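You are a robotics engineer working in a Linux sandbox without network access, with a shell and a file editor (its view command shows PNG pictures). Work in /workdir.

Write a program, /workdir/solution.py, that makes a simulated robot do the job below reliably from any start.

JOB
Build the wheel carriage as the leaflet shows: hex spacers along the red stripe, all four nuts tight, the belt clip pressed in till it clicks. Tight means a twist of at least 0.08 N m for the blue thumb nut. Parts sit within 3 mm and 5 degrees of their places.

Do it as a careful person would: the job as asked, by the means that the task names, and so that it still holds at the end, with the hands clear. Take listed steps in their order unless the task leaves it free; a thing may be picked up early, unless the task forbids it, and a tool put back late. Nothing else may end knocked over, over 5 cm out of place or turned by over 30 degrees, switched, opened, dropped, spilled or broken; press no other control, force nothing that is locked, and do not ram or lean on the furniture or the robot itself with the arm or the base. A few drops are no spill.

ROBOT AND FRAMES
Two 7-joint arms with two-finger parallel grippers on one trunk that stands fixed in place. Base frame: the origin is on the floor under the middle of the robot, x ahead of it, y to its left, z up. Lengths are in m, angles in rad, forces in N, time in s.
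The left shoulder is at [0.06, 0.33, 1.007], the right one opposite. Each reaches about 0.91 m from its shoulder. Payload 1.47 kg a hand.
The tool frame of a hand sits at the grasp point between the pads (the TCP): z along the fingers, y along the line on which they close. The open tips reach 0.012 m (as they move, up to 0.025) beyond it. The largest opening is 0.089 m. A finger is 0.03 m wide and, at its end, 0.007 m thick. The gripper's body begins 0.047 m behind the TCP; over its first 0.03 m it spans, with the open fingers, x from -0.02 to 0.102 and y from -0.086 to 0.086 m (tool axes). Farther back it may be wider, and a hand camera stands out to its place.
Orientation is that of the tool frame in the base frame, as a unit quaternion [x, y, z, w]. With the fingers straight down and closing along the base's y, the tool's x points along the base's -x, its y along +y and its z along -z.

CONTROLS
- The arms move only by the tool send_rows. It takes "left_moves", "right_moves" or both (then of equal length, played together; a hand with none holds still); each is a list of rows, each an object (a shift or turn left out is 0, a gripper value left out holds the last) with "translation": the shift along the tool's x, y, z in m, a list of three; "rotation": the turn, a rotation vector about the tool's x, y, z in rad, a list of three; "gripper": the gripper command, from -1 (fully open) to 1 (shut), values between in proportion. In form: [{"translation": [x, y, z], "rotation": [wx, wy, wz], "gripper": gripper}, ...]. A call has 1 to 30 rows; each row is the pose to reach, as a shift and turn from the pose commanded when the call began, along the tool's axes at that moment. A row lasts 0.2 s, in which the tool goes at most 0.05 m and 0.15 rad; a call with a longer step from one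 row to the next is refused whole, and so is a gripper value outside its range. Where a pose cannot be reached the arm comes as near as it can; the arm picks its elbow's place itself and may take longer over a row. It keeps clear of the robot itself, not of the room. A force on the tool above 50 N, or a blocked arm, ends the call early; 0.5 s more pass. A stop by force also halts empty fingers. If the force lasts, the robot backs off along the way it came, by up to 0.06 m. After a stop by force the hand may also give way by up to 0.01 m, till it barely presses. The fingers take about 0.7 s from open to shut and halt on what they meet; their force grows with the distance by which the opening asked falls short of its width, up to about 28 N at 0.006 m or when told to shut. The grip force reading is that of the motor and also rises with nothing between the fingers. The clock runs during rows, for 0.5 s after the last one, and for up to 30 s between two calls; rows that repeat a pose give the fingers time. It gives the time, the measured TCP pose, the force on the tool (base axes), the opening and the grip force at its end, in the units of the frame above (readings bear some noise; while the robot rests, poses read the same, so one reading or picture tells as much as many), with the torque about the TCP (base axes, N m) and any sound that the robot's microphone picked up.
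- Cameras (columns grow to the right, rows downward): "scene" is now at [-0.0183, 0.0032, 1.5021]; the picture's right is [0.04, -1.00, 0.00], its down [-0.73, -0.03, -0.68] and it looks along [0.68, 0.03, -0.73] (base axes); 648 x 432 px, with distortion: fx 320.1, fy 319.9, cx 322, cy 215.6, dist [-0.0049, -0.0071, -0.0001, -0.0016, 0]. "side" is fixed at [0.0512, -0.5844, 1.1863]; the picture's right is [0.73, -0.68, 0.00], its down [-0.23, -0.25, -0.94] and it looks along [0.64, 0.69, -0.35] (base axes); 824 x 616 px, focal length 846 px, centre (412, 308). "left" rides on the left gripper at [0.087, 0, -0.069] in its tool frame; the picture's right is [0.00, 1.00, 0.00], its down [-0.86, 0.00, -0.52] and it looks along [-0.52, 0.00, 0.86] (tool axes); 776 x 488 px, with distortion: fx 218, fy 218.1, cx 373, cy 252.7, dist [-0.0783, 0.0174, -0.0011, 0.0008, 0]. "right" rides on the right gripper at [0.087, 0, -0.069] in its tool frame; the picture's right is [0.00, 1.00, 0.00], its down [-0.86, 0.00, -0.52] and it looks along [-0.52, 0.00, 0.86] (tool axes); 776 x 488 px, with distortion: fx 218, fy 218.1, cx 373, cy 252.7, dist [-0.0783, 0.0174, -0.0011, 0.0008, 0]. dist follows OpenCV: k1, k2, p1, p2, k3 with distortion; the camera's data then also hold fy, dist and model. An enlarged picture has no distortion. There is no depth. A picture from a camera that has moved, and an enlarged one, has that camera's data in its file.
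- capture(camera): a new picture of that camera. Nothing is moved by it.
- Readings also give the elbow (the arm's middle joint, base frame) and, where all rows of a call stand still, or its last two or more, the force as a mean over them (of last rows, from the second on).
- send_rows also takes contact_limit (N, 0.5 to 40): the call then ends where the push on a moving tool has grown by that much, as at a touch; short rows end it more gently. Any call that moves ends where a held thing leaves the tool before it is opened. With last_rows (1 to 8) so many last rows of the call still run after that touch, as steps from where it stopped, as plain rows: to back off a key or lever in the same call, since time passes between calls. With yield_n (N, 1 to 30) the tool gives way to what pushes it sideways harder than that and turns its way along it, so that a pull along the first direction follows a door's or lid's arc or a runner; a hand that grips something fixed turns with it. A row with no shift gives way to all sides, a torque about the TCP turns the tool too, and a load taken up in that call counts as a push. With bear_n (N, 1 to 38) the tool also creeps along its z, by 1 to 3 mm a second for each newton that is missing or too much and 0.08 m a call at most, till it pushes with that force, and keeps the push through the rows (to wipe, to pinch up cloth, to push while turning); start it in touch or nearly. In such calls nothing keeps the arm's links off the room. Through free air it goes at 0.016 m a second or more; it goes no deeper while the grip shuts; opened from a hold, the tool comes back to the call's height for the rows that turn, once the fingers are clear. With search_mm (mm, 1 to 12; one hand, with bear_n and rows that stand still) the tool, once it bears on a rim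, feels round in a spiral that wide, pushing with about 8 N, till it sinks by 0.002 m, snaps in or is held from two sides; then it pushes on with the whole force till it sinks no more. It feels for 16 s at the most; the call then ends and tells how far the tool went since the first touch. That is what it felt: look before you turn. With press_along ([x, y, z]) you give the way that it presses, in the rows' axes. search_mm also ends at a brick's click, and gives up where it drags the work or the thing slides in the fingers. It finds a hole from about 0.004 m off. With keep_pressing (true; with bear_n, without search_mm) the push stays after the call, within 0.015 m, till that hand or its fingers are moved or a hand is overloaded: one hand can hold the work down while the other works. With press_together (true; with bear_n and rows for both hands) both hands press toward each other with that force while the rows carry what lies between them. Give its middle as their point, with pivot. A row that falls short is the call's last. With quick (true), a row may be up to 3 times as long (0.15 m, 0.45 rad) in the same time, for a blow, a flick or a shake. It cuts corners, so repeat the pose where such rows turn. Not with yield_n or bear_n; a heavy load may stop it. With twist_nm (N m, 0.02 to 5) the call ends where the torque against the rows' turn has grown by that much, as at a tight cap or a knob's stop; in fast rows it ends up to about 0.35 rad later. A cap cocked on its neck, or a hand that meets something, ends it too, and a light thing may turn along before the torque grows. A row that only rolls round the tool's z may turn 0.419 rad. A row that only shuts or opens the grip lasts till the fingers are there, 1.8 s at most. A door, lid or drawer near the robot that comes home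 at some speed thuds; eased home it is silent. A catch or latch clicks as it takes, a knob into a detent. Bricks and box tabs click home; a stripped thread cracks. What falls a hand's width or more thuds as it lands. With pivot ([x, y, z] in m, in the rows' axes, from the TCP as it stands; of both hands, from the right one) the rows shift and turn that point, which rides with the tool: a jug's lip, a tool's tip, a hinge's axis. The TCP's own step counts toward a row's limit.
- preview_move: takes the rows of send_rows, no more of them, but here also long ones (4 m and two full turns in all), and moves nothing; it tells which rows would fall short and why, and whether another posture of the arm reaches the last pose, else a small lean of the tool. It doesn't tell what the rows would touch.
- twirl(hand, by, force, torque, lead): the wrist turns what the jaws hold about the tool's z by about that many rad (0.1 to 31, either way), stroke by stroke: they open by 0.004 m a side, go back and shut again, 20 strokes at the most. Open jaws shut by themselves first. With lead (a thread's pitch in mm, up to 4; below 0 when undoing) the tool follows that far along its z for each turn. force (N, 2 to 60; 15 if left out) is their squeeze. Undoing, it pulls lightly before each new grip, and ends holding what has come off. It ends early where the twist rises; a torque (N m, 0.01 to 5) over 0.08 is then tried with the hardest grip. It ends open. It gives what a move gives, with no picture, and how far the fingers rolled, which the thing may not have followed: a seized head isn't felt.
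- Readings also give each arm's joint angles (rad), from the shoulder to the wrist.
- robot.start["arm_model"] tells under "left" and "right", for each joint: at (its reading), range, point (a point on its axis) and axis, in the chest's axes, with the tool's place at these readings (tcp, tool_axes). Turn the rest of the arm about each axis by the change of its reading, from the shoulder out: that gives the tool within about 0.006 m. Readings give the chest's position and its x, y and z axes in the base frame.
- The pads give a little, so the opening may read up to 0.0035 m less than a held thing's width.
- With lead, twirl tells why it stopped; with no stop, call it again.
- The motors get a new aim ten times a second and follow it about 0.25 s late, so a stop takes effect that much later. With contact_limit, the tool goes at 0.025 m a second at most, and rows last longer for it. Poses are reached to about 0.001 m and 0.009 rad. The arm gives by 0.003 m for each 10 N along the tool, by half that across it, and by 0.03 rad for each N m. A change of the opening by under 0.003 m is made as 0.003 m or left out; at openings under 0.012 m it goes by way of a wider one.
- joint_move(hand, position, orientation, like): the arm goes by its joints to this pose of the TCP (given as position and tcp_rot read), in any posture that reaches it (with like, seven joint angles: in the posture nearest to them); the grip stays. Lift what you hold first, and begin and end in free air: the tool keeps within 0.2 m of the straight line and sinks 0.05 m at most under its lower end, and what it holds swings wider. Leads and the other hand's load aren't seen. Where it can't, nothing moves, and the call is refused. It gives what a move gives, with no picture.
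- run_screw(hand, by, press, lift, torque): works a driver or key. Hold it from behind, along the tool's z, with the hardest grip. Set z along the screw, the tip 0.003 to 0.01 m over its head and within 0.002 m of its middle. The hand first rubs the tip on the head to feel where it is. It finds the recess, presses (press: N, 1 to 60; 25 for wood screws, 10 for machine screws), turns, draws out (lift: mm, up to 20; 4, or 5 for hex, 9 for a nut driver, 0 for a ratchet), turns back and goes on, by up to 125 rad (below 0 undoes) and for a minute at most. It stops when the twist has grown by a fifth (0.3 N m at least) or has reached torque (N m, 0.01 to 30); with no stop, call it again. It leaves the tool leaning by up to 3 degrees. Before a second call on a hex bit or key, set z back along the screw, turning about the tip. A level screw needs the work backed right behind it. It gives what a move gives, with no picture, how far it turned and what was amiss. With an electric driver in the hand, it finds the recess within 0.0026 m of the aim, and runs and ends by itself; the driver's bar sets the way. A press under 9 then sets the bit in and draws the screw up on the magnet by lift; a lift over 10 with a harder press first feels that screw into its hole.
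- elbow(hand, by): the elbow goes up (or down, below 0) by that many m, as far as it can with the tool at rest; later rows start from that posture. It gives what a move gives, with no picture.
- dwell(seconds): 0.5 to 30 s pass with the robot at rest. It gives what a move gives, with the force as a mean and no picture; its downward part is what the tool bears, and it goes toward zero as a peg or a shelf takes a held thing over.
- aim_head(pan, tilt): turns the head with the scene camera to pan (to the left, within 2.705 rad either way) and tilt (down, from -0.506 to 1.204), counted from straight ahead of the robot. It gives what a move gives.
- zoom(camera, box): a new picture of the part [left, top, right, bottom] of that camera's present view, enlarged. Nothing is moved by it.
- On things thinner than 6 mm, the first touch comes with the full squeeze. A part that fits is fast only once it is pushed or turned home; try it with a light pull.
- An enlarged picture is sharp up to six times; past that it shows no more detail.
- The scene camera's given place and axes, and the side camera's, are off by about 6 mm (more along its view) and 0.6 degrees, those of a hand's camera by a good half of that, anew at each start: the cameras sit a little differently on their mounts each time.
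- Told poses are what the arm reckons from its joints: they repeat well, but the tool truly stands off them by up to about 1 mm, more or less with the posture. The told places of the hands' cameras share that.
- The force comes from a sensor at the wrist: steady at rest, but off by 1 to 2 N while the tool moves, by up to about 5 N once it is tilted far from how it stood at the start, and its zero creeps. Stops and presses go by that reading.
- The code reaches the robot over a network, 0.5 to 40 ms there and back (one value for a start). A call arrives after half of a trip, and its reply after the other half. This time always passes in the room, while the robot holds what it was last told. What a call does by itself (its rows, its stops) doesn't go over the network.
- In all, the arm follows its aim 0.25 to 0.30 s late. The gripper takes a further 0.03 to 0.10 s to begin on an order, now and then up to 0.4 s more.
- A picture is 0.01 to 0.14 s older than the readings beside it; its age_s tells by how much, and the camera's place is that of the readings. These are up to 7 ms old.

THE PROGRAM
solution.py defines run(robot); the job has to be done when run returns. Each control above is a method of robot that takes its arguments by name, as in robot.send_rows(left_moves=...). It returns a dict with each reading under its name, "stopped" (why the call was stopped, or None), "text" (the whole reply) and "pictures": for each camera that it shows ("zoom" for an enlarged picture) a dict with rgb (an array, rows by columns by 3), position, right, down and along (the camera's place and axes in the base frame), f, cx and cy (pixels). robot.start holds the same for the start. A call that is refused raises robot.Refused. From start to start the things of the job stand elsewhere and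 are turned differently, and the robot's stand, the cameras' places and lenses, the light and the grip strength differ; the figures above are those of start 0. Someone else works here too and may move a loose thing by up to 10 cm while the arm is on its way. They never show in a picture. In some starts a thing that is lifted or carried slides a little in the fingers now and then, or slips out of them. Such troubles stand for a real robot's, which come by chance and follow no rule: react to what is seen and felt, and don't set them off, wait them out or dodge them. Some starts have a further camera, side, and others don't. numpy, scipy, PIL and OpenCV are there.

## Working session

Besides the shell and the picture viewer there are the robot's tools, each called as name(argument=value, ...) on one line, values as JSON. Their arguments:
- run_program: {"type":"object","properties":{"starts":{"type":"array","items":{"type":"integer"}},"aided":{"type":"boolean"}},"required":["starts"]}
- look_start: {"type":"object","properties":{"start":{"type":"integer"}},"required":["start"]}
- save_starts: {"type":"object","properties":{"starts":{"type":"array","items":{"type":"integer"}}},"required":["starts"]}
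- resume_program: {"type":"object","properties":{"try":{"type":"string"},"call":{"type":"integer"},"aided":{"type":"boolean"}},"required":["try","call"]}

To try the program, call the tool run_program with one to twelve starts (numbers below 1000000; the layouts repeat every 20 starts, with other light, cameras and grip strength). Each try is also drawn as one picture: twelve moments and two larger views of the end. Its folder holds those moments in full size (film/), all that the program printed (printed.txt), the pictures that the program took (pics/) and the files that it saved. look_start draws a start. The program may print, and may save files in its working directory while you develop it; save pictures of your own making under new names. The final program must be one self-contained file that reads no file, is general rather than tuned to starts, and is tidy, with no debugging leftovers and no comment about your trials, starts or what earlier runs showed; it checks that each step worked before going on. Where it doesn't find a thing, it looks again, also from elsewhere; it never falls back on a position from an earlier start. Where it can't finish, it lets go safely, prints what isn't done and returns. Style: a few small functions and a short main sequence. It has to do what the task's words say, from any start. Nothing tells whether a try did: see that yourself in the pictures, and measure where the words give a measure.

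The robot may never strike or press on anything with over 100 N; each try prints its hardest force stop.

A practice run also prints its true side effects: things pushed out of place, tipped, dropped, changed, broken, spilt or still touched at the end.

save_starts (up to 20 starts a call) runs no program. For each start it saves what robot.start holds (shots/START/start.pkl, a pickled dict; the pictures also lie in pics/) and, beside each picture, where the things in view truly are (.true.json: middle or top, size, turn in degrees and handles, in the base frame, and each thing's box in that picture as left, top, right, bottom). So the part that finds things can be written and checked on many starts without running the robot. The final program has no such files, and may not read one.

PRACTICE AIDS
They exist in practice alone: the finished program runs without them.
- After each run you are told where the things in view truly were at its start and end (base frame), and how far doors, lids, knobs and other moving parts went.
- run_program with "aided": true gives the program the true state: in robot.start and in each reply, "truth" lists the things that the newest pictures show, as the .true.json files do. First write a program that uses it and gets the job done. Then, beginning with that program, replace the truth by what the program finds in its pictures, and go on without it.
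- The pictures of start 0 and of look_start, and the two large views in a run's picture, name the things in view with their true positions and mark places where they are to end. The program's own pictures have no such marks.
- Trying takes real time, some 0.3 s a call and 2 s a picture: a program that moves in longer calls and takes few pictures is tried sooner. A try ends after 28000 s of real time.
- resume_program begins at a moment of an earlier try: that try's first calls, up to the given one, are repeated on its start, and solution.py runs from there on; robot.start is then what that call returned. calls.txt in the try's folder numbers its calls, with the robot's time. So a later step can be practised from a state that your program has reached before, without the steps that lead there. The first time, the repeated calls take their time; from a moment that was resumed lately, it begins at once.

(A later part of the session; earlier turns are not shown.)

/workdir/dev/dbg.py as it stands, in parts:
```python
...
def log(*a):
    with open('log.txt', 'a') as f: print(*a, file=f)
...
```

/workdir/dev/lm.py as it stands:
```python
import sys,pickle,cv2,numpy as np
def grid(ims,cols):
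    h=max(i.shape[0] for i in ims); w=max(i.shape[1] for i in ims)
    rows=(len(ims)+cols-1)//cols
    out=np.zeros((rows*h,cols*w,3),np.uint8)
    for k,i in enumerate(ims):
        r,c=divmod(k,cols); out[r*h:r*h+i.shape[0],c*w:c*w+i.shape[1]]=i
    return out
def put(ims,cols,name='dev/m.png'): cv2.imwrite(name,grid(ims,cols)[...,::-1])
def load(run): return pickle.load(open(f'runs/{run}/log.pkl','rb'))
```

run_program(starts=[1,2,3,4,6,7,8,9,11,12])

```text
start 1: the program ran to its end; ended at 12 s after 12 calls; force stops 0; side effects: none; picture: runs/006_start1/film.png
truly, at the start (base frame, m): carriage base plate middle [0.729, -0.015, 0.774], turned -91.0 degrees; round spacer middle [0.617, 0.082, 0.752], turned -91.0 degrees; round spacer middle [0.619, 0.174, 0.752], turned -91.0 degrees; black guide wheel middle [0.617, -0.103, 0.753], turned -91.0 degrees; round spacer middle [0.618, 0.128, 0.752], turned -91.0 degrees; round spacer middle [0.62, 0.22, 0.752], turned -91.0 degrees; black guide wheel middle [0.616, -0.158, 0.753], turned -91.0 degrees; brass hex spacer middle [0.672, 0.081, 0.752], turned -91.0 degrees; brass hex spacer middle [0.674, 0.173, 0.752], turned -91.0 degrees; black guide wheel middle [0.615, -0.213, 0.753], turned -91.0 degrees; brass hex spacer middle [0.673, 0.127, 0.752], turned -91.0 degrees; brass hex spacer middle [0.675, 0.219, 0.752], turned -91.0 degrees; black guide wheel middle [0.613, -0.268, 0.753], turned -91.0 degrees; carriage top plate middle [0.788, 0.158, 0.762], turned -91.0 degrees; blue thumb nut middle [0.682, -0.109, 0.754], turned -91.0 degrees; blue thumb nut middle [0.681, -0.161, 0.754], turned -91.0 degrees
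truly, at the end (base frame, m): carriage base plate middle [0.729, -0.015, 0.774], turned -91.0 degrees; round spacer middle [0.617, 0.082, 0.752], turned -91.0 degrees; round spacer middle [0.619, 0.174, 0.752], turned -91.0 degrees; black guide wheel middle [0.617, -0.103, 0.753], turned -91.0 degrees; round spacer middle [0.618, 0.128, 0.752], turned -91.0 degrees; round spacer middle [0.62, 0.22, 0.752], turned -91.0 degrees; black guide wheel middle [0.616, -0.158, 0.753], turned -91.0 degrees; brass hex spacer middle [0.672, 0.081, 0.752], turned -91.0 degrees; brass hex spacer middle [0.674, 0.173, 0.752], turned -91.0 degrees; black guide wheel middle [0.615, -0.213, 0.753], turned -91.0 degrees; brass hex spacer middle [0.673, 0.127, 0.752], turned -91.0 degrees; brass hex spacer middle [0.675, 0.219, 0.752], turned -91.0 degrees; black guide wheel middle [0.613, -0.268, 0.753], turned -91.0 degrees; carriage top plate middle [0.788, 0.158, 0.762], turned -91.0 degrees; blue thumb nut middle [0.682, -0.109, 0.754], turned -91.0 degrees; blue thumb nut middle [0.681, -0.161, 0.754], turned -91.0 degrees

start 2: the program ran to its end; ended at 11 s after 12 calls; force stops 0; side effects: none; picture: runs/006_start2/film.png
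truly, at the start (base frame, m): carriage base plate middle [0.741, -0.002, 0.774], turned -91.0 degrees; round spacer middle [0.627, 0.094, 0.752], turned -91.0 degrees; round spacer middle [0.628, 0.186, 0.752], turned -91.0 degrees; black guide wheel middle [0.63, -0.091, 0.753], turned -91.0 degrees; round spacer middle [0.627, 0.14, 0.752], turned -91.0 degrees; round spacer middle [0.628, 0.232, 0.752], turned -91.0 degrees; black guide wheel middle [0.63, -0.146, 0.753], turned -91.0 degrees; brass hex spacer middle [0.682, 0.094, 0.752], turned -91.0 degrees; brass hex spacer middle [0.683, 0.186, 0.752], turned -91.0 degrees; black guide wheel middle [0.629, -0.201, 0.753], turned -91.0 degrees; brass hex spacer middle [0.682, 0.14, 0.752], turned -91.0 degrees; brass hex spacer middle [0.683, 0.232, 0.752], turned -91.0 degrees; black guide wheel middle [0.629, -0.256, 0.753], turned -91.0 degrees; carriage top plate middle [0.798, 0.173, 0.762], turned -91.0 degrees; blue thumb nut middle [0.695, -0.096, 0.754], turned -91.0 degrees; blue thumb nut middle [0.695, -0.148, 0.754], turned -91.0 degrees
truly, at the end (base frame, m): carriage base plate middle [0.741, -0.002, 0.774], turned -91.0 degrees; round spacer middle [0.627, 0.094, 0.752], turned -91.0 degrees; round spacer middle [0.628, 0.186, 0.752], turned -91.0 degrees; black guide wheel middle [0.63, -0.091, 0.753], turned -91.0 degrees; round spacer middle [0.627, 0.14, 0.752], turned -91.0 degrees; round spacer middle [0.628, 0.232, 0.752], turned -91.0 degrees; black guide wheel middle [0.63, -0.146, 0.753], turned -91.0 degrees; brass hex spacer middle [0.682, 0.094, 0.752], turned -91.0 degrees; brass hex spacer middle [0.683, 0.186, 0.752], turned -91.0 degrees; black guide wheel middle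 [0.629, -0.201, 0.753], turned -91.0 degrees; brass hex spacer middle [0.682, 0.14, 0.752], turned -91.0 degrees; brass hex spacer middle [0.683, 0.232, 0.752], turned -91.0 degrees; black guide wheel middle [0.629, -0.256, 0.753], turned -91.0 degrees; carriage top plate middle [0.798, 0.173, 0.762], turned -91.0 degrees; blue thumb nut middle [0.695, -0.096, 0.754], turned -91.0 degrees; blue thumb nut middle [0.695, -0.148, 0.754], turned -91.0 degrees

start 3: the program ran to its end; ended at 11 s after 12 calls; force stops 0; side effects: none; picture: runs/006_start3/film.png
truly, at the start (base frame, m): carriage base plate middle [0.738, -0.002, 0.774], turned -91.0 degrees; round spacer middle [0.624, 0.095, 0.752], turned -91.0 degrees; round spacer middle [0.625, 0.187, 0.752], turned -91.0 degrees; black guide wheel middle [0.626, -0.09, 0.753], turned -91.0 degrees; round spacer middle [0.625, 0.141, 0.752], turned -91.0 degrees; round spacer middle [0.626, 0.233, 0.752], turned -91.0 degrees; black guide wheel middle [0.626, -0.145, 0.753], turned -91.0 degrees; brass hex spacer middle [0.679, 0.094, 0.752], turned -91.0 degrees; brass hex spacer middle [0.68, 0.186, 0.752], turned -91.0 degrees; black guide wheel middle [0.625, -0.2, 0.753], turned -91.0 degrees; brass hex spacer middle [0.68, 0.14, 0.752], turned -91.0 degrees; brass hex spacer middle [0.681, 0.232, 0.752], turned -91.0 degrees; black guide wheel middle [0.624, -0.255, 0.753], turned -91.0 degrees; carriage top plate middle [0.795, 0.172, 0.762], turned -91.0 degrees; blue thumb nut middle [0.691, -0.096, 0.754], turned -91.0 degrees; blue thumb nut middle [0.691, -0.148, 0.754], turned -91.0 degrees
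truly, at the end (base frame, m): carriage base plate middle [0.738, -0.002, 0.774], turned -91.0 degrees; round spacer middle [0.624, 0.095, 0.752], turned -91.0 degrees; round spacer middle [0.625, 0.187, 0.752], turned -91.0 degrees; black guide wheel middle [0.626, -0.09, 0.753], turned -91.0 degrees; round spacer middle [0.625, 0.141, 0.752], turned -91.0 degrees; round spacer middle [0.626, 0.233, 0.752], turned -91.0 degrees; black guide wheel middle [0.626, -0.145, 0.753], turned -91.0 degrees; brass hex spacer middle [0.679, 0.094, 0.752], turned -91.0 degrees; brass hex spacer middle [0.68, 0.186, 0.752], turned -91.0 degrees; black guide wheel middle [0.625, -0.2, 0.753], turned -91.0 degrees; brass hex spacer middle [0.68, 0.14, 0.752], turned -91.0 degrees; brass hex spacer middle [0.681, 0.232, 0.752], turned -91.0 degrees; black guide wheel middle [0.624, -0.255, 0.753], turned -91.0 degrees; carriage top plate middle [0.795, 0.172, 0.762], turned -91.0 degrees; blue thumb nut middle [0.691, -0.096, 0.754], turned -91.0 degrees; blue thumb nut middle [0.691, -0.148, 0.754], turned -91.0 degrees

start 4: the program ran to its end; ended at 14 s after 12 calls; force stops 0; side effects: none; picture: runs/006_start4/film.png
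truly, at the start (base frame, m): carriage base plate middle [0.75, 0.01, 0.774], turned -90.0 degrees; round spacer middle [0.635, 0.105, 0.752], turned -90.0 degrees; round spacer middle [0.635, 0.197, 0.752], turned -90.0 degrees; black guide wheel middle [0.64, -0.08, 0.753], turned -90.0 degrees; round spacer middle [0.635, 0.151, 0.752], turned -90.0 degrees; round spacer middle [0.635, 0.243, 0.752], turned -90.0 degrees; black guide wheel middle [0.64, -0.135, 0.753], turned -90.0 degrees; brass hex spacer middle [0.69, 0.105, 0.752], turned -90.0 degrees; brass hex spacer middle [0.69, 0.197, 0.752], turned -90.0 degrees; black guide wheel middle [0.64, -0.19, 0.753], turned -90.0 degrees; brass hex spacer middle [0.69, 0.151, 0.752], turned -90.0 degrees; brass hex spacer middle [0.69, 0.243, 0.752], turned -90.0 degrees; black guide wheel middle [0.64, -0.245, 0.753], turned -90.0 degrees; carriage top plate middle [0.805, 0.185, 0.762], turned -90.0 degrees; blue thumb nut middle [0.705, -0.085, 0.754], turned -90.0 degrees; blue thumb nut middle [0.705, -0.137, 0.754], turned -90.0 degrees
truly, at the end (base frame, m): carriage base plate middle [0.75, 0.01, 0.774], turned -90.0 degrees; round spacer middle [0.635, 0.105, 0.752], turned -90.0 degrees; round spacer middle [0.635, 0.197, 0.752], turned -90.0 degrees; black guide wheel middle [0.64, -0.08, 0.753], turned -90.0 degrees; round spacer middle [0.635, 0.151, 0.752], turned -90.0 degrees; round spacer middle [0.635, 0.243, 0.752], turned -90.0 degrees; black guide wheel middle [0.64, -0.135, 0.753], turned -90.0 degrees; brass hex spacer middle [0.69, 0.105, 0.752], turned -90.0 degrees; brass hex spacer middle [0.69, 0.197, 0.752], turned -90.0 degrees; black guide wheel middle [0.64, -0.19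, 0.753], turned -90.0 degrees; brass hex spacer middle [0.69, 0.151, 0.752], turned -90.0 degrees; brass hex spacer middle [0.69, 0.243, 0.752], turned -90.0 degrees; black guide wheel middle [0.64, -0.245, 0.753], turned -90.0 degrees; carriage top plate middle [0.805, 0.185, 0.762], turned -90.0 degrees; blue thumb nut middle [0.705, -0.085, 0.754], turned -90.0 degrees; blue thumb nut middle [0.705, -0.137, 0.754], turned -90.0 degrees

start 6: the program ran to its end; ended at 12 s after 12 calls; force stops 0; side effects: none; picture: runs/006_start6/film.png
truly, at the start (base frame, m): carriage base plate middle [0.747, 0.015, 0.774], turned -89.0 degrees; round spacer middle [0.631, 0.109, 0.752], turned -89.0 degrees; round spacer middle [0.63, 0.201, 0.752], turned -89.0 degrees; black guide wheel middle [0.638, -0.076, 0.753], turned -89.0 degrees; round spacer middle [0.63, 0.155, 0.752], turned -89.0 degrees; round spacer middle [0.629, 0.247, 0.752], turned -89.0 degrees; black guide wheel middle [0.639, -0.131, 0.753], turned -89.0 degrees; brass hex spacer middle [0.686, 0.11, 0.752], turned -89.0 degrees; brass hex spacer middle [0.685, 0.202, 0.752], turned -89.0 degrees; black guide wheel middle [0.64, -0.186, 0.753], turned -89.0 degrees; brass hex spacer middle [0.685, 0.156, 0.752], turned -89.0 degrees; brass hex spacer middle [0.684, 0.248, 0.752], turned -89.0 degrees; black guide wheel middle [0.64, -0.241, 0.753], turned -89.0 degrees; carriage top plate middle [0.8, 0.191, 0.762], turned -89.0 degrees; blue thumb nut middle [0.703, -0.08, 0.754], turned -89.0 degrees; blue thumb nut middle [0.704, -0.132, 0.754], turned -89.0 degrees
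truly, at the end (base frame, m): carriage base plate middle [0.747, 0.015, 0.774], turned -89.0 degrees; round spacer middle [0.631, 0.109, 0.752], turned -89.0 degrees; round spacer middle [0.63, 0.201, 0.752], turned -89.0 degrees; black guide wheel middle [0.638, -0.076, 0.753], turned -89.0 degrees; round spacer middle [0.63, 0.155, 0.752], turned -89.0 degrees; round spacer middle [0.629, 0.247, 0.752], turned -89.0 degrees; black guide wheel middle [0.639, -0.131, 0.753], turned -89.0 degrees; brass hex spacer middle [0.686, 0.11, 0.752], turned -89.0 degrees; brass hex spacer middle [0.685, 0.202, 0.752], turned -89.0 degrees; black guide wheel middle [0.64, -0.186, 0.753], turned -89.0 degrees; brass hex spacer middle [0.685, 0.156, 0.752], turned -89.0 degrees; brass hex spacer middle [0.684, 0.248, 0.752], turned -89.0 degrees; black guide wheel middle [0.64, -0.241, 0.753], turned -89.0 degrees; carriage top plate middle [0.8, 0.191, 0.762], turned -89.0 degrees; blue thumb nut middle [0.703, -0.08, 0.754], turned -89.0 degrees; blue thumb nut middle [0.704, -0.132, 0.754], turned -89.0 degrees

start 7: the program ran to its end; ended at 13 s after 12 calls; force stops 0; side effects: none; picture: runs/006_start7/film.png
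truly, at the start (base frame, m): carriage base plate middle [0.736, 0.006, 0.774], turned -94.0 degrees; round spacer middle [0.627, 0.108, 0.752], turned -94.0 degrees; round spacer middle [0.634, 0.2, 0.752], turned -94.0 degrees; black guide wheel middle [0.62, -0.077, 0.753], turned -94.0 degrees; round spacer middle [0.63, 0.154, 0.752], turned -94.0 degrees; round spacer middle [0.637, 0.246, 0.752], turned -94.0 degrees; black guide wheel middle [0.616, -0.131, 0.753], turned -94.0 degrees; brass hex spacer middle [0.682, 0.105, 0.752], turned -94.0 degrees; brass hex spacer middle [0.688, 0.197, 0.752], turned -94.0 degrees; black guide wheel middle [0.613, -0.186, 0.753], turned -94.0 degrees; brass hex spacer middle [0.685, 0.151, 0.752], turned -94.0 degrees; brass hex spacer middle [0.691, 0.242, 0.752], turned -94.0 degrees; black guide wheel middle [0.609, -0.241, 0.753], turned -94.0 degrees; carriage top plate middle [0.802, 0.177, 0.762], turned -94.0 degrees; blue thumb nut middle [0.684, -0.086, 0.754], turned -94.0 degrees; blue thumb nut middle [0.681, -0.138, 0.754], turned -94.0 degrees
truly, at the end (base frame, m): carriage base plate middle [0.736, 0.006, 0.774], turned -94.0 degrees; round spacer middle [0.627, 0.108, 0.752], turned -94.0 degrees; round spacer middle [0.634, 0.2, 0.752], turned -94.0 degrees; black guide wheel middle [0.62, -0.077, 0.753], turned -94.0 degrees; round spacer middle [0.63, 0.154, 0.752], turned -94.0 degrees; round spacer middle [0.637, 0.246, 0.752], turned -94.0 degrees; black guide wheel middle [0.616, -0.131, 0.753], turned -94.0 degrees; brass hex spacer middle [0.682, 0.105, 0.752], turned -94.0 degrees; brass hex spacer middle [0.688, 0.197, 0.752], turned -94.0 degrees; black guide wheel middle [0.613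, -0.186, 0.753], turned -94.0 degrees; brass hex spacer middle [0.685, 0.151, 0.752], turned -94.0 degrees; brass hex spacer middle [0.691, 0.242, 0.752], turned -94.0 degrees; black guide wheel middle [0.609, -0.241, 0.753], turned -94.0 degrees; carriage top plate middle [0.802, 0.177, 0.762], turned -94.0 degrees; blue thumb nut middle [0.684, -0.086, 0.754], turned -94.0 degrees; blue thumb nut middle [0.681, -0.138, 0.754], turned -94.0 degrees

start 8: the program ran to its end; ended at 12 s after 12 calls; force stops 0; side effects: none; picture: runs/006_start8/film.png
truly, at the start (base frame, m): carriage base plate middle [0.743, 0.008, 0.774], turned -92.0 degrees; round spacer middle [0.631, 0.108, 0.752], turned -92.0 degrees; round spacer middle [0.635, 0.2, 0.752], turned -92.0 degrees; black guide wheel middle [0.629, -0.077, 0.753], turned -92.0 degrees; round spacer middle [0.633, 0.154, 0.752], turned -92.0 degrees; round spacer middle [0.637, 0.246, 0.752], turned -92.0 degrees; black guide wheel middle [0.627, -0.132, 0.753], turned -92.0 degrees; brass hex spacer middle [0.686, 0.105, 0.752], turned -92.0 degrees; brass hex spacer middle [0.69, 0.197, 0.752], turned -92.0 degrees; black guide wheel middle [0.625, -0.187, 0.753], turned -92.0 degrees; brass hex spacer middle [0.688, 0.151, 0.752], turned -92.0 degrees; brass hex spacer middle [0.692, 0.243, 0.752], turned -92.0 degrees; black guide wheel middle [0.623, -0.242, 0.753], turned -92.0 degrees; carriage top plate middle [0.804, 0.181, 0.762], turned -92.0 degrees; blue thumb nut middle [0.694, -0.085, 0.754], turned -92.0 degrees; blue thumb nut middle [0.692, -0.137, 0.754], turned -92.0 degrees
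truly, at the end (base frame, m): carriage base plate middle [0.743, 0.008, 0.774], turned -92.0 degrees; round spacer middle [0.631, 0.108, 0.752], turned -92.0 degrees; round spacer middle [0.635, 0.2, 0.752], turned -92.0 degrees; black guide wheel middle [0.629, -0.077, 0.753], turned -92.0 degrees; round spacer middle [0.633, 0.154, 0.752], turned -92.0 degrees; round spacer middle [0.637, 0.246, 0.752], turned -92.0 degrees; black guide wheel middle [0.627, -0.132, 0.753], turned -92.0 degrees; brass hex spacer middle [0.686, 0.105, 0.752], turned -92.0 degrees; brass hex spacer middle [0.69, 0.197, 0.752], turned -92.0 degrees; black guide wheel middle [0.625, -0.187, 0.753], turned -92.0 degrees; brass hex spacer middle [0.688, 0.151, 0.752], turned -92.0 degrees; brass hex spacer middle [0.692, 0.243, 0.752], turned -92.0 degrees; black guide wheel middle [0.623, -0.242, 0.753], turned -92.0 degrees; carriage top plate middle [0.804, 0.181, 0.762], turned -92.0 degrees; blue thumb nut middle [0.694, -0.085, 0.754], turned -92.0 degrees; blue thumb nut middle [0.692, -0.137, 0.754], turned -92.0 degrees

start 9: the program ran to its end; ended at 11 s after 12 calls; force stops 0; side effects: none; picture: runs/006_start9/film.png
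truly, at the start (base frame, m): carriage base plate middle [0.73, 0.009, 0.774], turned -93.0 degrees; round spacer middle [0.62, 0.109, 0.752], turned -93.0 degrees; round spacer middle [0.624, 0.201, 0.752], turned -93.0 degrees; black guide wheel middle [0.616, -0.076, 0.753], turned -93.0 degrees; round spacer middle [0.622, 0.155, 0.752], turned -93.0 degrees; round spacer middle [0.626, 0.247, 0.752], turned -93.0 degrees; black guide wheel middle [0.614, -0.131, 0.753], turned -93.0 degrees; brass hex spacer middle [0.675, 0.106, 0.752], turned -93.0 degrees; brass hex spacer middle [0.679, 0.198, 0.752], turned -93.0 degrees; black guide wheel middle [0.611, -0.186, 0.753], turned -93.0 degrees; brass hex spacer middle [0.677, 0.152, 0.752], turned -93.0 degrees; brass hex spacer middle [0.681, 0.244, 0.752], turned -93.0 degrees; black guide wheel middle [0.609, -0.241, 0.753], turned -93.0 degrees; carriage top plate middle [0.793, 0.181, 0.762], turned -93.0 degrees; blue thumb nut middle [0.681, -0.084, 0.754], turned -93.0 degrees; blue thumb nut middle [0.678, -0.136, 0.754], turned -93.0 degrees
truly, at the end (base frame, m): carriage base plate middle [0.73, 0.009, 0.774], turned -93.0 degrees; round spacer middle [0.62, 0.109, 0.752], turned -93.0 degrees; round spacer middle [0.624, 0.201, 0.752], turned -93.0 degrees; black guide wheel middle [0.616, -0.076, 0.753], turned -93.0 degrees; round spacer middle [0.622, 0.155, 0.752], turned -93.0 degrees; round spacer middle [0.626, 0.247, 0.752], turned -93.0 degrees; black guide wheel middle [0.614, -0.131, 0.753], turned -93.0 degrees; brass hex spacer middle [0.675, 0.106, 0.752], turned -93.0 degrees; brass hex spacer middle [0.679, 0.198, 0.752], turned -93.0 degrees; black guide wheel middle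 [0.611, -0.186, 0.753], turned -93.0 degrees; brass hex spacer middle [0.677, 0.152, 0.752], turned -93.0 degrees; brass hex spacer middle [0.681, 0.244, 0.752], turned -93.0 degrees; black guide wheel middle [0.609, -0.241, 0.753], turned -93.0 degrees; carriage top plate middle [0.793, 0.181, 0.762], turned -93.0 degrees; blue thumb nut middle [0.681, -0.084, 0.754], turned -93.0 degrees; blue thumb nut middle [0.678, -0.136, 0.754], turned -93.0 degrees

start 11: the program ran to its end; ended at 16 s after 12 calls; force stops 0; side effects: none; picture: runs/006_start11/film.png
truly, at the start (base frame, m): carriage base plate middle [0.744, -0.003, 0.774], turned -93.0 degrees; round spacer middle [0.633, 0.097, 0.752], turned -93.0 degrees; round spacer middle [0.637, 0.189, 0.752], turned -93.0 degrees; black guide wheel middle [0.629, -0.088, 0.753], turned -93.0 degrees; round spacer middle [0.635, 0.143, 0.752], turned -93.0 degrees; round spacer middle [0.64, 0.235, 0.752], turned -93.0 degrees; black guide wheel middle [0.627, -0.143, 0.753], turned -93.0 degrees; brass hex spacer middle [0.688, 0.095, 0.752], turned -93.0 degrees; brass hex spacer middle [0.692, 0.187, 0.752], turned -93.0 degrees; black guide wheel middle [0.624, -0.198, 0.753], turned -93.0 degrees; brass hex spacer middle [0.69, 0.141, 0.752], turned -93.0 degrees; brass hex spacer middle [0.694, 0.232, 0.752], turned -93.0 degrees; black guide wheel middle [0.622, -0.253, 0.753], turned -93.0 degrees; carriage top plate middle [0.807, 0.169, 0.762], turned -93.0 degrees; blue thumb nut middle [0.694, -0.096, 0.754], turned -93.0 degrees; blue thumb nut middle [0.692, -0.148, 0.754], turned -93.0 degrees
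truly, at the end (base frame, m): carriage base plate middle [0.744, -0.003, 0.774], turned -93.0 degrees; round spacer middle [0.633, 0.097, 0.752], turned -93.0 degrees; round spacer middle [0.637, 0.189, 0.752], turned -93.0 degrees; black guide wheel middle [0.629, -0.088, 0.753], turned -93.0 degrees; round spacer middle [0.635, 0.143, 0.752], turned -93.0 degrees; round spacer middle [0.64, 0.235, 0.752], turned -93.0 degrees; black guide wheel middle [0.627, -0.143, 0.753], turned -93.0 degrees; brass hex spacer middle [0.688, 0.095, 0.752], turned -93.0 degrees; brass hex spacer middle [0.692, 0.187, 0.752], turned -93.0 degrees; black guide wheel middle [0.624, -0.198, 0.753], turned -93.0 degrees; brass hex spacer middle [0.69, 0.141, 0.752], turned -93.0 degrees; brass hex spacer middle [0.694, 0.232, 0.752], turned -93.0 degrees; black guide wheel middle [0.622, -0.253, 0.753], turned -93.0 degrees; carriage top plate middle [0.807, 0.169, 0.762], turned -93.0 degrees; blue thumb nut middle [0.694, -0.096, 0.754], turned -93.0 degrees; blue thumb nut middle [0.692, -0.148, 0.754], turned -93.0 degrees

start 12: the program ran to its end; ended at 12 s after 12 calls; force stops 0; side effects: none; picture: runs/006_start12/film.png
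truly, at the start (base frame, m): carriage base plate middle [0.742, 0.011, 0.774], turned -89.0 degrees; round spacer middle [0.625, 0.104, 0.752], turned -89.0 degrees; round spacer middle [0.623, 0.196, 0.752], turned -89.0 degrees; black guide wheel middle [0.634, -0.081, 0.753], turned -89.0 degrees; round spacer middle [0.624, 0.15, 0.752], turned -89.0 degrees; round spacer middle [0.623, 0.242, 0.752], turned -89.0 degrees; black guide wheel middle [0.635, -0.136, 0.753], turned -89.0 degrees; brass hex spacer middle [0.68, 0.105, 0.752], turned -89.0 degrees; brass hex spacer middle [0.678, 0.197, 0.752], turned -89.0 degrees; black guide wheel middle [0.636, -0.191, 0.753], turned -89.0 degrees; brass hex spacer middle [0.679, 0.151, 0.752], turned -89.0 degrees; brass hex spacer middle [0.677, 0.243, 0.752], turned -89.0 degrees; black guide wheel middle [0.637, -0.246, 0.753], turned -89.0 degrees; carriage top plate middle [0.794, 0.187, 0.762], turned -89.0 degrees; blue thumb nut middle [0.699, -0.084, 0.754], turned -89.0 degrees; blue thumb nut middle [0.7, -0.136, 0.754], turned -89.0 degrees
truly, at the end (base frame, m): carriage base plate middle [0.742, 0.011, 0.774], turned -89.0 degrees; round spacer middle [0.625, 0.104, 0.752], turned -89.0 degrees; round spacer middle [0.623, 0.196, 0.752], turned -89.0 degrees; black guide wheel middle [0.634, -0.081, 0.753], turned -89.0 degrees; round spacer middle [0.624, 0.15, 0.752], turned -89.0 degrees; round spacer middle [0.623, 0.242, 0.752], turned -89.0 degrees; black guide wheel middle [0.635, -0.136, 0.753], turned -89.0 degrees; brass hex spacer middle [0.68, 0.105, 0.752], turned -89.0 degrees; brass hex spacer middle [0.678, 0.197, 0.752], turned -89.0 degrees; black guide wheel middle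 [0.636, -0.191, 0.753], turned -89.0 degrees; brass hex spacer middle [0.679, 0.151, 0.752], turned -89.0 degrees; brass hex spacer middle [0.677, 0.243, 0.752], turned -89.0 degrees; black guide wheel middle [0.637, -0.246, 0.753], turned -89.0 degrees; carriage top plate middle [0.794, 0.187, 0.762], turned -89.0 degrees; blue thumb nut middle [0.699, -0.084, 0.754], turned -89.0 degrees; blue thumb nut middle [0.7, -0.136, 0.754], turned -89.0 degrees
```

```bash
cd /workdir; cat >> dev/lm.py <<'E'
import json,glob
def pic(run,n):
    f=glob.glob(f'runs/{run}/pics/{n:03d}_*.json')[0]
    p={k:(np.array(v) if isinstance(v,list) else v) for k,v in json.load(open(f)).items()}
    p['rgb']=np.ascontiguousarray(cv2.imread(f.replace('.json','.png'))[...,::-1]); return p
def show(run,ns,cols=2,scale=1.0):
    ims=[]
    for n in ns:
        im=cv2.resize(pic(run,n)['rgb'],None,fx=scale,fy=scale,interpolation=cv2.INTER_AREA); cv2.putText(im,str(n),(5,20),0,0.6,(255,255,0),2); ims.append(im)
    put(ims,cols)
if __name__=='__main__': show(sys.argv[1],list(map(int,sys.argv[4:])),int(sys.argv[2]),float(sys.argv[3]))
E
cat runs/006_start1/log.txt; python3 - <<'E'
import sys; sys.path.insert(0,'dev')
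from lm import *
put([pic(f'006_start{s}',n)['rgb'] for s in (1,7,11) for n in (2,8)],2)
E
```

```text
mat [[0.5606396317481994, -0.2932540893554687, 0.7450000000000002], [0.8246758699417114, -0.3010199189186096, 0.7450000000000002], [0.841032874584198, 0.25511656999588017, 0.7450000000000002], [0.5769966065883636, 0.26288233995437627, 0.7450000000000002]]
1 send_rows left 10  p [641.1, 141.5, 964.8] e [-0.1, -14.7, -0.2] F [0.3, 0.2, -0.3] T [-0.05, 0.0, 0.02] w 88.8 0.1 t 4.7  {"left joints allow a turn about the tool's z of": [0.349, -6.283]}
2 zoom left 
3 zoom left 
4 zoom left 
5 zoom left 
6 send_rows left 7  p [549.6, 230.3, 965.2] e [0.1, -0.1, 0.2] F [0.1, -0.2, -0.1] T [0.02, 0.02, 0.0] w 88.8 0.1 t 6.8  {"left joints allow a turn about the tool's z of": [0.0, -6.283]}
7 send_rows right 11  p [640.4, -178.4, 964.6] e [0.1, -14.9, -0.3] F [0.0, 0.3, 0.1] T [-0.03, 0.0, 0.01] w 88.8 0.1 t 9.6  {"right joints allow a turn about the tool's z of": [5.76, -0.873]}
8 zoom right 
9 zoom right 
10 zoom right 
11 zoom right 
12 send_rows right 7  p [551.0, -269.6, 965.1] e [0.1, -0.2, 0.3] F [0.0, 0.0, 0.0] T [0.0, 0.0, 0.0] w 88.8 0.1 t 11.7  {"right joints allow a turn about the tool's z of": [5.934, -0.698]}Traceback (most recent call last):
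  File "<stdin>", line 3, in <module>
  File "/workdir/dev/lm.py", line 13, in pic
    f=glob.glob(f'runs/{run}/pics/{n:03d}_*.json')[0]
      ~~~~~~~~~~~~~~~~~~~~~~~~~~~~~~~~~~~~~~~~~~~~^^^
IndexError: list index out of range
```

View /workdir/dev/m.png

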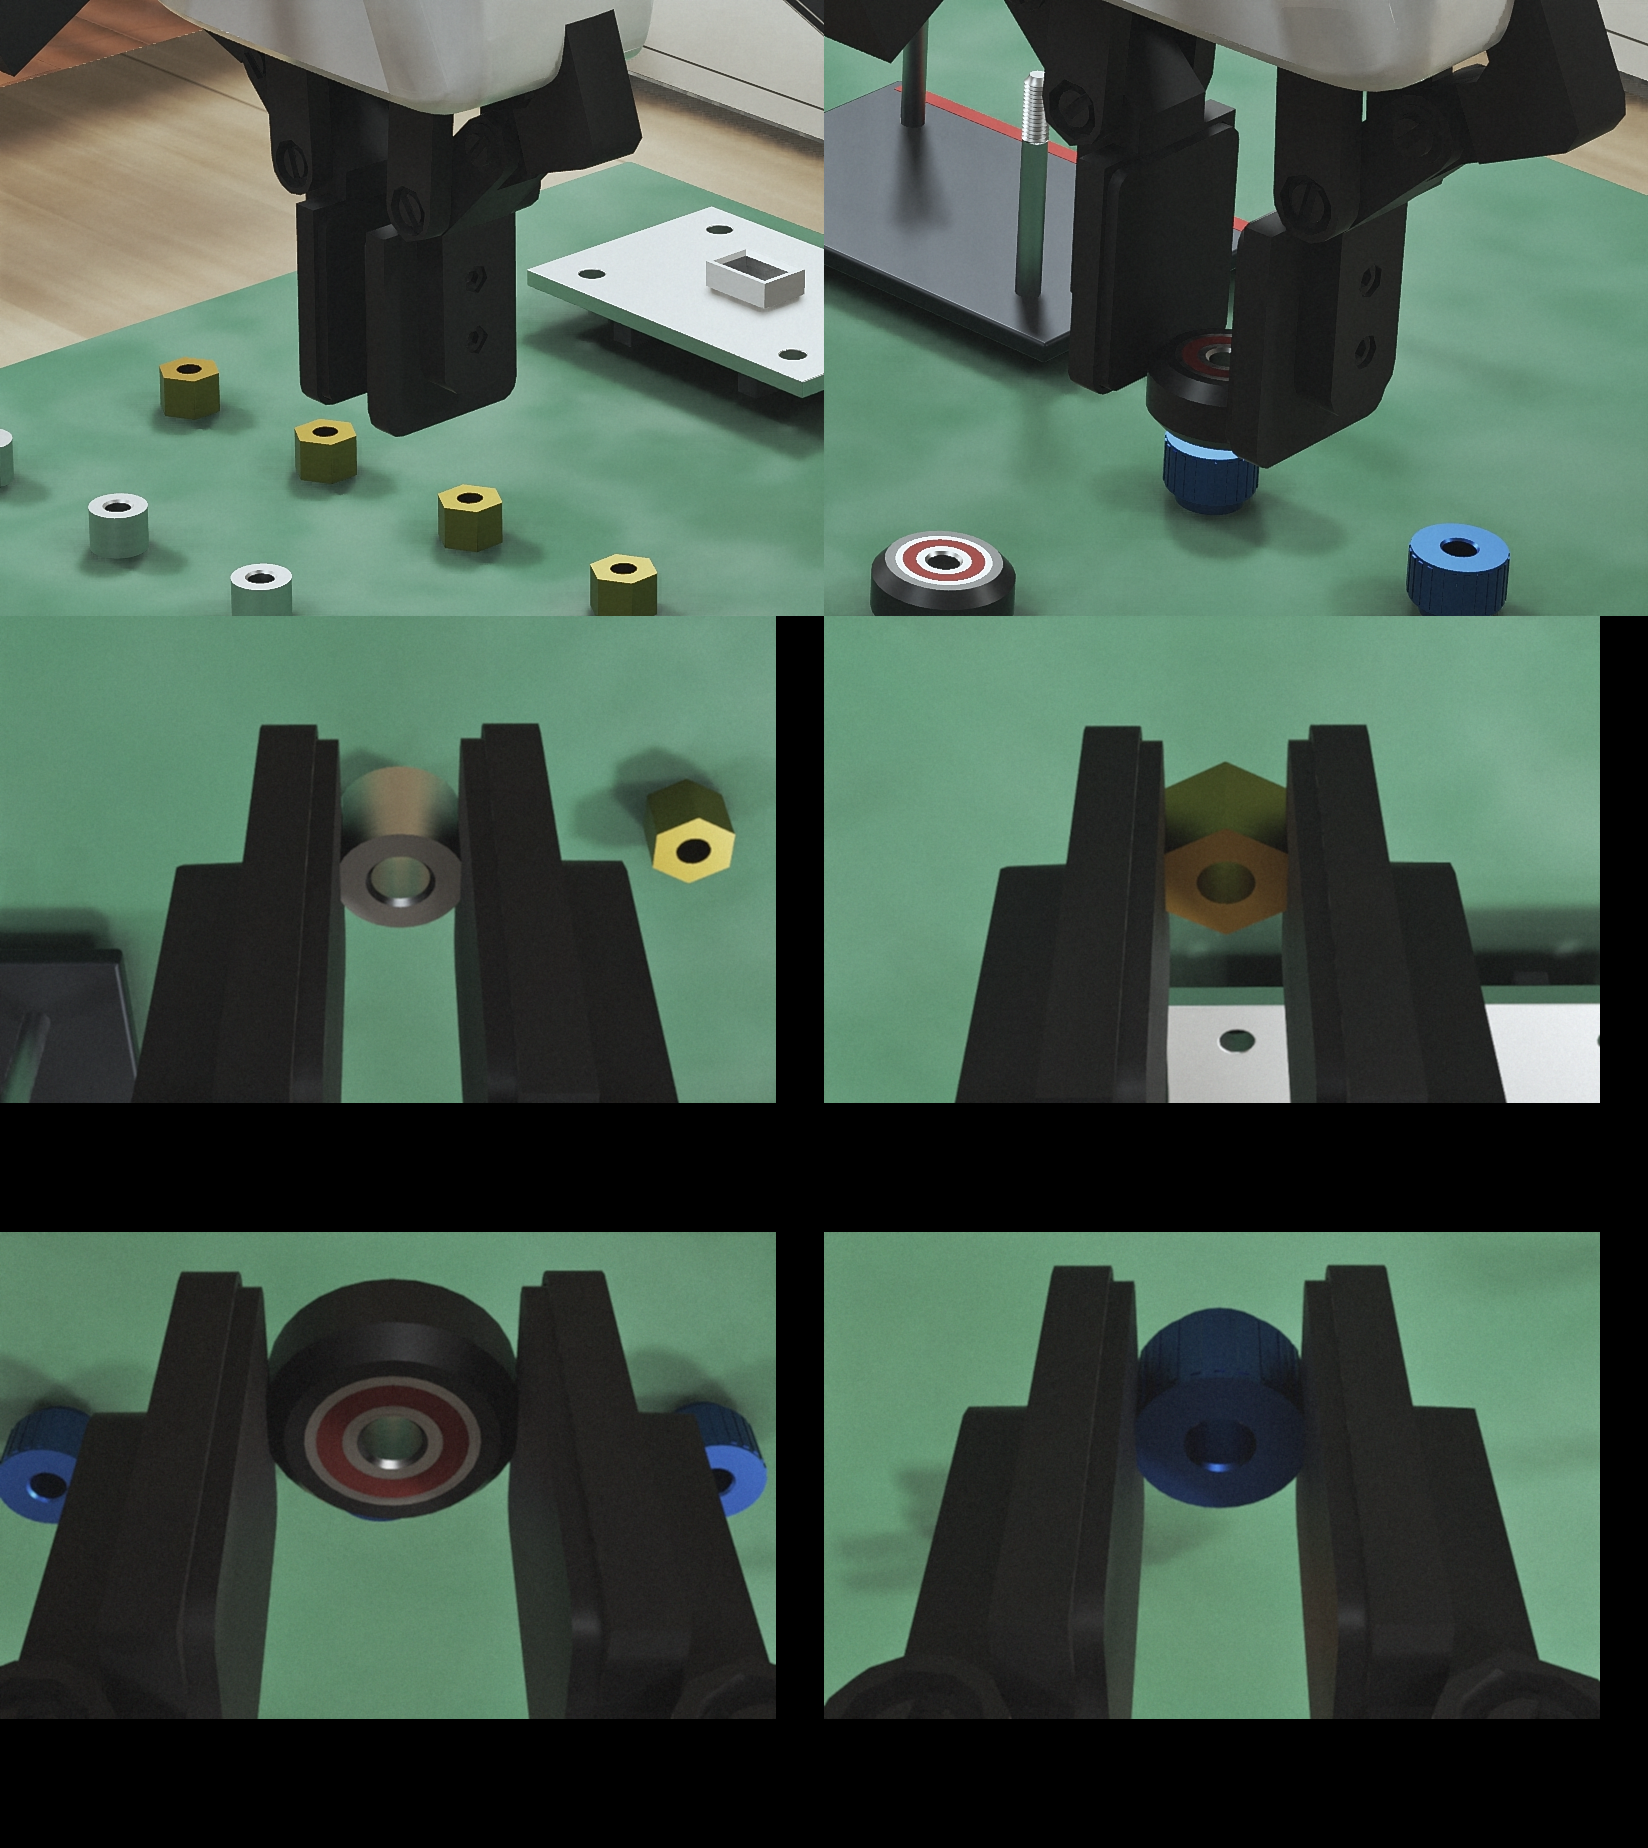

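```bash
cd /workdir; ls runs/006_start1/pics/*.png; cat runs/006_start1/calls.txt; sed -i 's/{n:03d}_\*.json/{n:03d}_*.json/' dev/lm.py; sed -n 1,60p runs/005_start0/calls.txt | awk '{printf "%s:%s ", $1,$4}'; ls runs/005_start0/pics/*.png | xargs -n1 basename | tr '\n' ' '
```

```text
runs/006_start1/pics/000_left.png
runs/006_start1/pics/000_right.png
runs/006_start1/pics/000_scene.png
runs/006_start1/pics/000_side.png
runs/006_start1/pics/002_zoom.png
runs/006_start1/pics/003_zoom.png
runs/006_start1/pics/004_zoom.png
runs/006_start1/pics/005_zoom.png
runs/006_start1/pics/009_zoom.png
runs/006_start1/pics/010_zoom.png
runs/006_start1/pics/011_zoom.png
runs/006_start1/pics/012_zoom.png
1 4.7 s send_rows
2 4.7 s zoom
3 4.8 s zoom
4 4.8 s zoom
5 4.8 s zoom
6 6.8 s send_rows
7 9.6 s send_rows
8 9.6 s zoom
9 9.6 s zoom
10 9.7 s zoom
11 9.7 s zoom
12 11.7 s send_rows
1:send_rows 2:send_rows 3:zoom 4:zoom 5:send_rows 6:zoom 7:send_rows 8:zoom 9:send_rows 10:zoom 11:send_rows 12:zoom 13:send_rows 14:zoom 15:send_rows 16:zoom 17:send_rows 18:zoom 19:send_rows 20:zoom 21:send_rows 22:zoom 23:send_rows 24:zoom 25:send_rows 26:zoom 27:send_rows 28:zoom 29:send_rows 30:zoom 31:send_rows 32:zoom 33:send_rows 34:zoom 35:send_rows 36:zoom 37:send_rows 38:zoom 39:zoom 40:send_rows 41:send_rows 42:send_rows 43:send_rows 44:send_rows 45:zoom 46:send_rows 47:zoom 48:send_rows 49:zoom 50:send_rows 51:zoom 52:send_rows 53:zoom 54:zoom 55:send_rows 56:send_rows 57:send_rows 58:send_rows 59:send_rows 60:send_rows 000_left.png 000_right.png 000_scene.png 000_side.png 003_zoom.png 004_zoom.png 007_zoom.png 009_zoom.png 011_zoom.png 014_zoom.png 016_zoom.png 019_zoom.png 021_zoom.png 023_zoom.png 026_zoom.png 028_zoom.png 030_zoom.png 033_zoom.png 035_zoom.png 037_zoom.png 040_zoom.png 042_zoom.png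 044_zoom.png 045_zoom.png 052_zoom.png 054_zoom.png 057_zoom.png 059_zoom.png 061_zoom.png 062_zoom.png 071_zoom.png 073_zoom.png 075_zoom.png 078_zoom.png 080_zoom.png 083_zoom.png 085_zoom.png 087_zoom.png 090_zoom.png 092_zoom.png 094_zoom.png 096_zoom.png 099_zoom.png 101_zoom.png 103_zoom.png 104_zoom.png 111_zoom.png 113_zoom.png 116_zoom.png 118_zoom.png 120_zoom.png 121_zoom.png 
```

```bash
cd /workdir; python3 - <<'E'
s=open('dev/lm.py').read()
s=s.replace("""    f=glob.glob(f'runs/{run}/pics/{n:03d}_*.json')[0]
""","""    calls=[int(l.split()[0]) for l in open(f'runs/{run}/log.txt') if l.split()[1:2] in (['zoom'],['capture']) and 'REFUSED' not in l]
    fs=sorted([f for f in glob.glob(f'runs/{run}/pics/*.json') if not f.split('/')[-1].startswith('000_')],key=lambda f:int(f.split('/')[-1].split('_')[0]))
    f=fs[len(fs)-len(calls)+calls.index(n)]
""")
open('dev/lm.py','w').write(s)
E
python3 - <<'E'
import sys; sys.path.insert(0,'dev')
from lm import *
put([cv2.resize(pic(f'006_start{s}',n)['rgb'],None,fx=.8,fy=.8,interpolation=cv2.INTER_AREA) for s in (1,7,11) for n in (2,8)],2)
E
```

```text
(no output)
```

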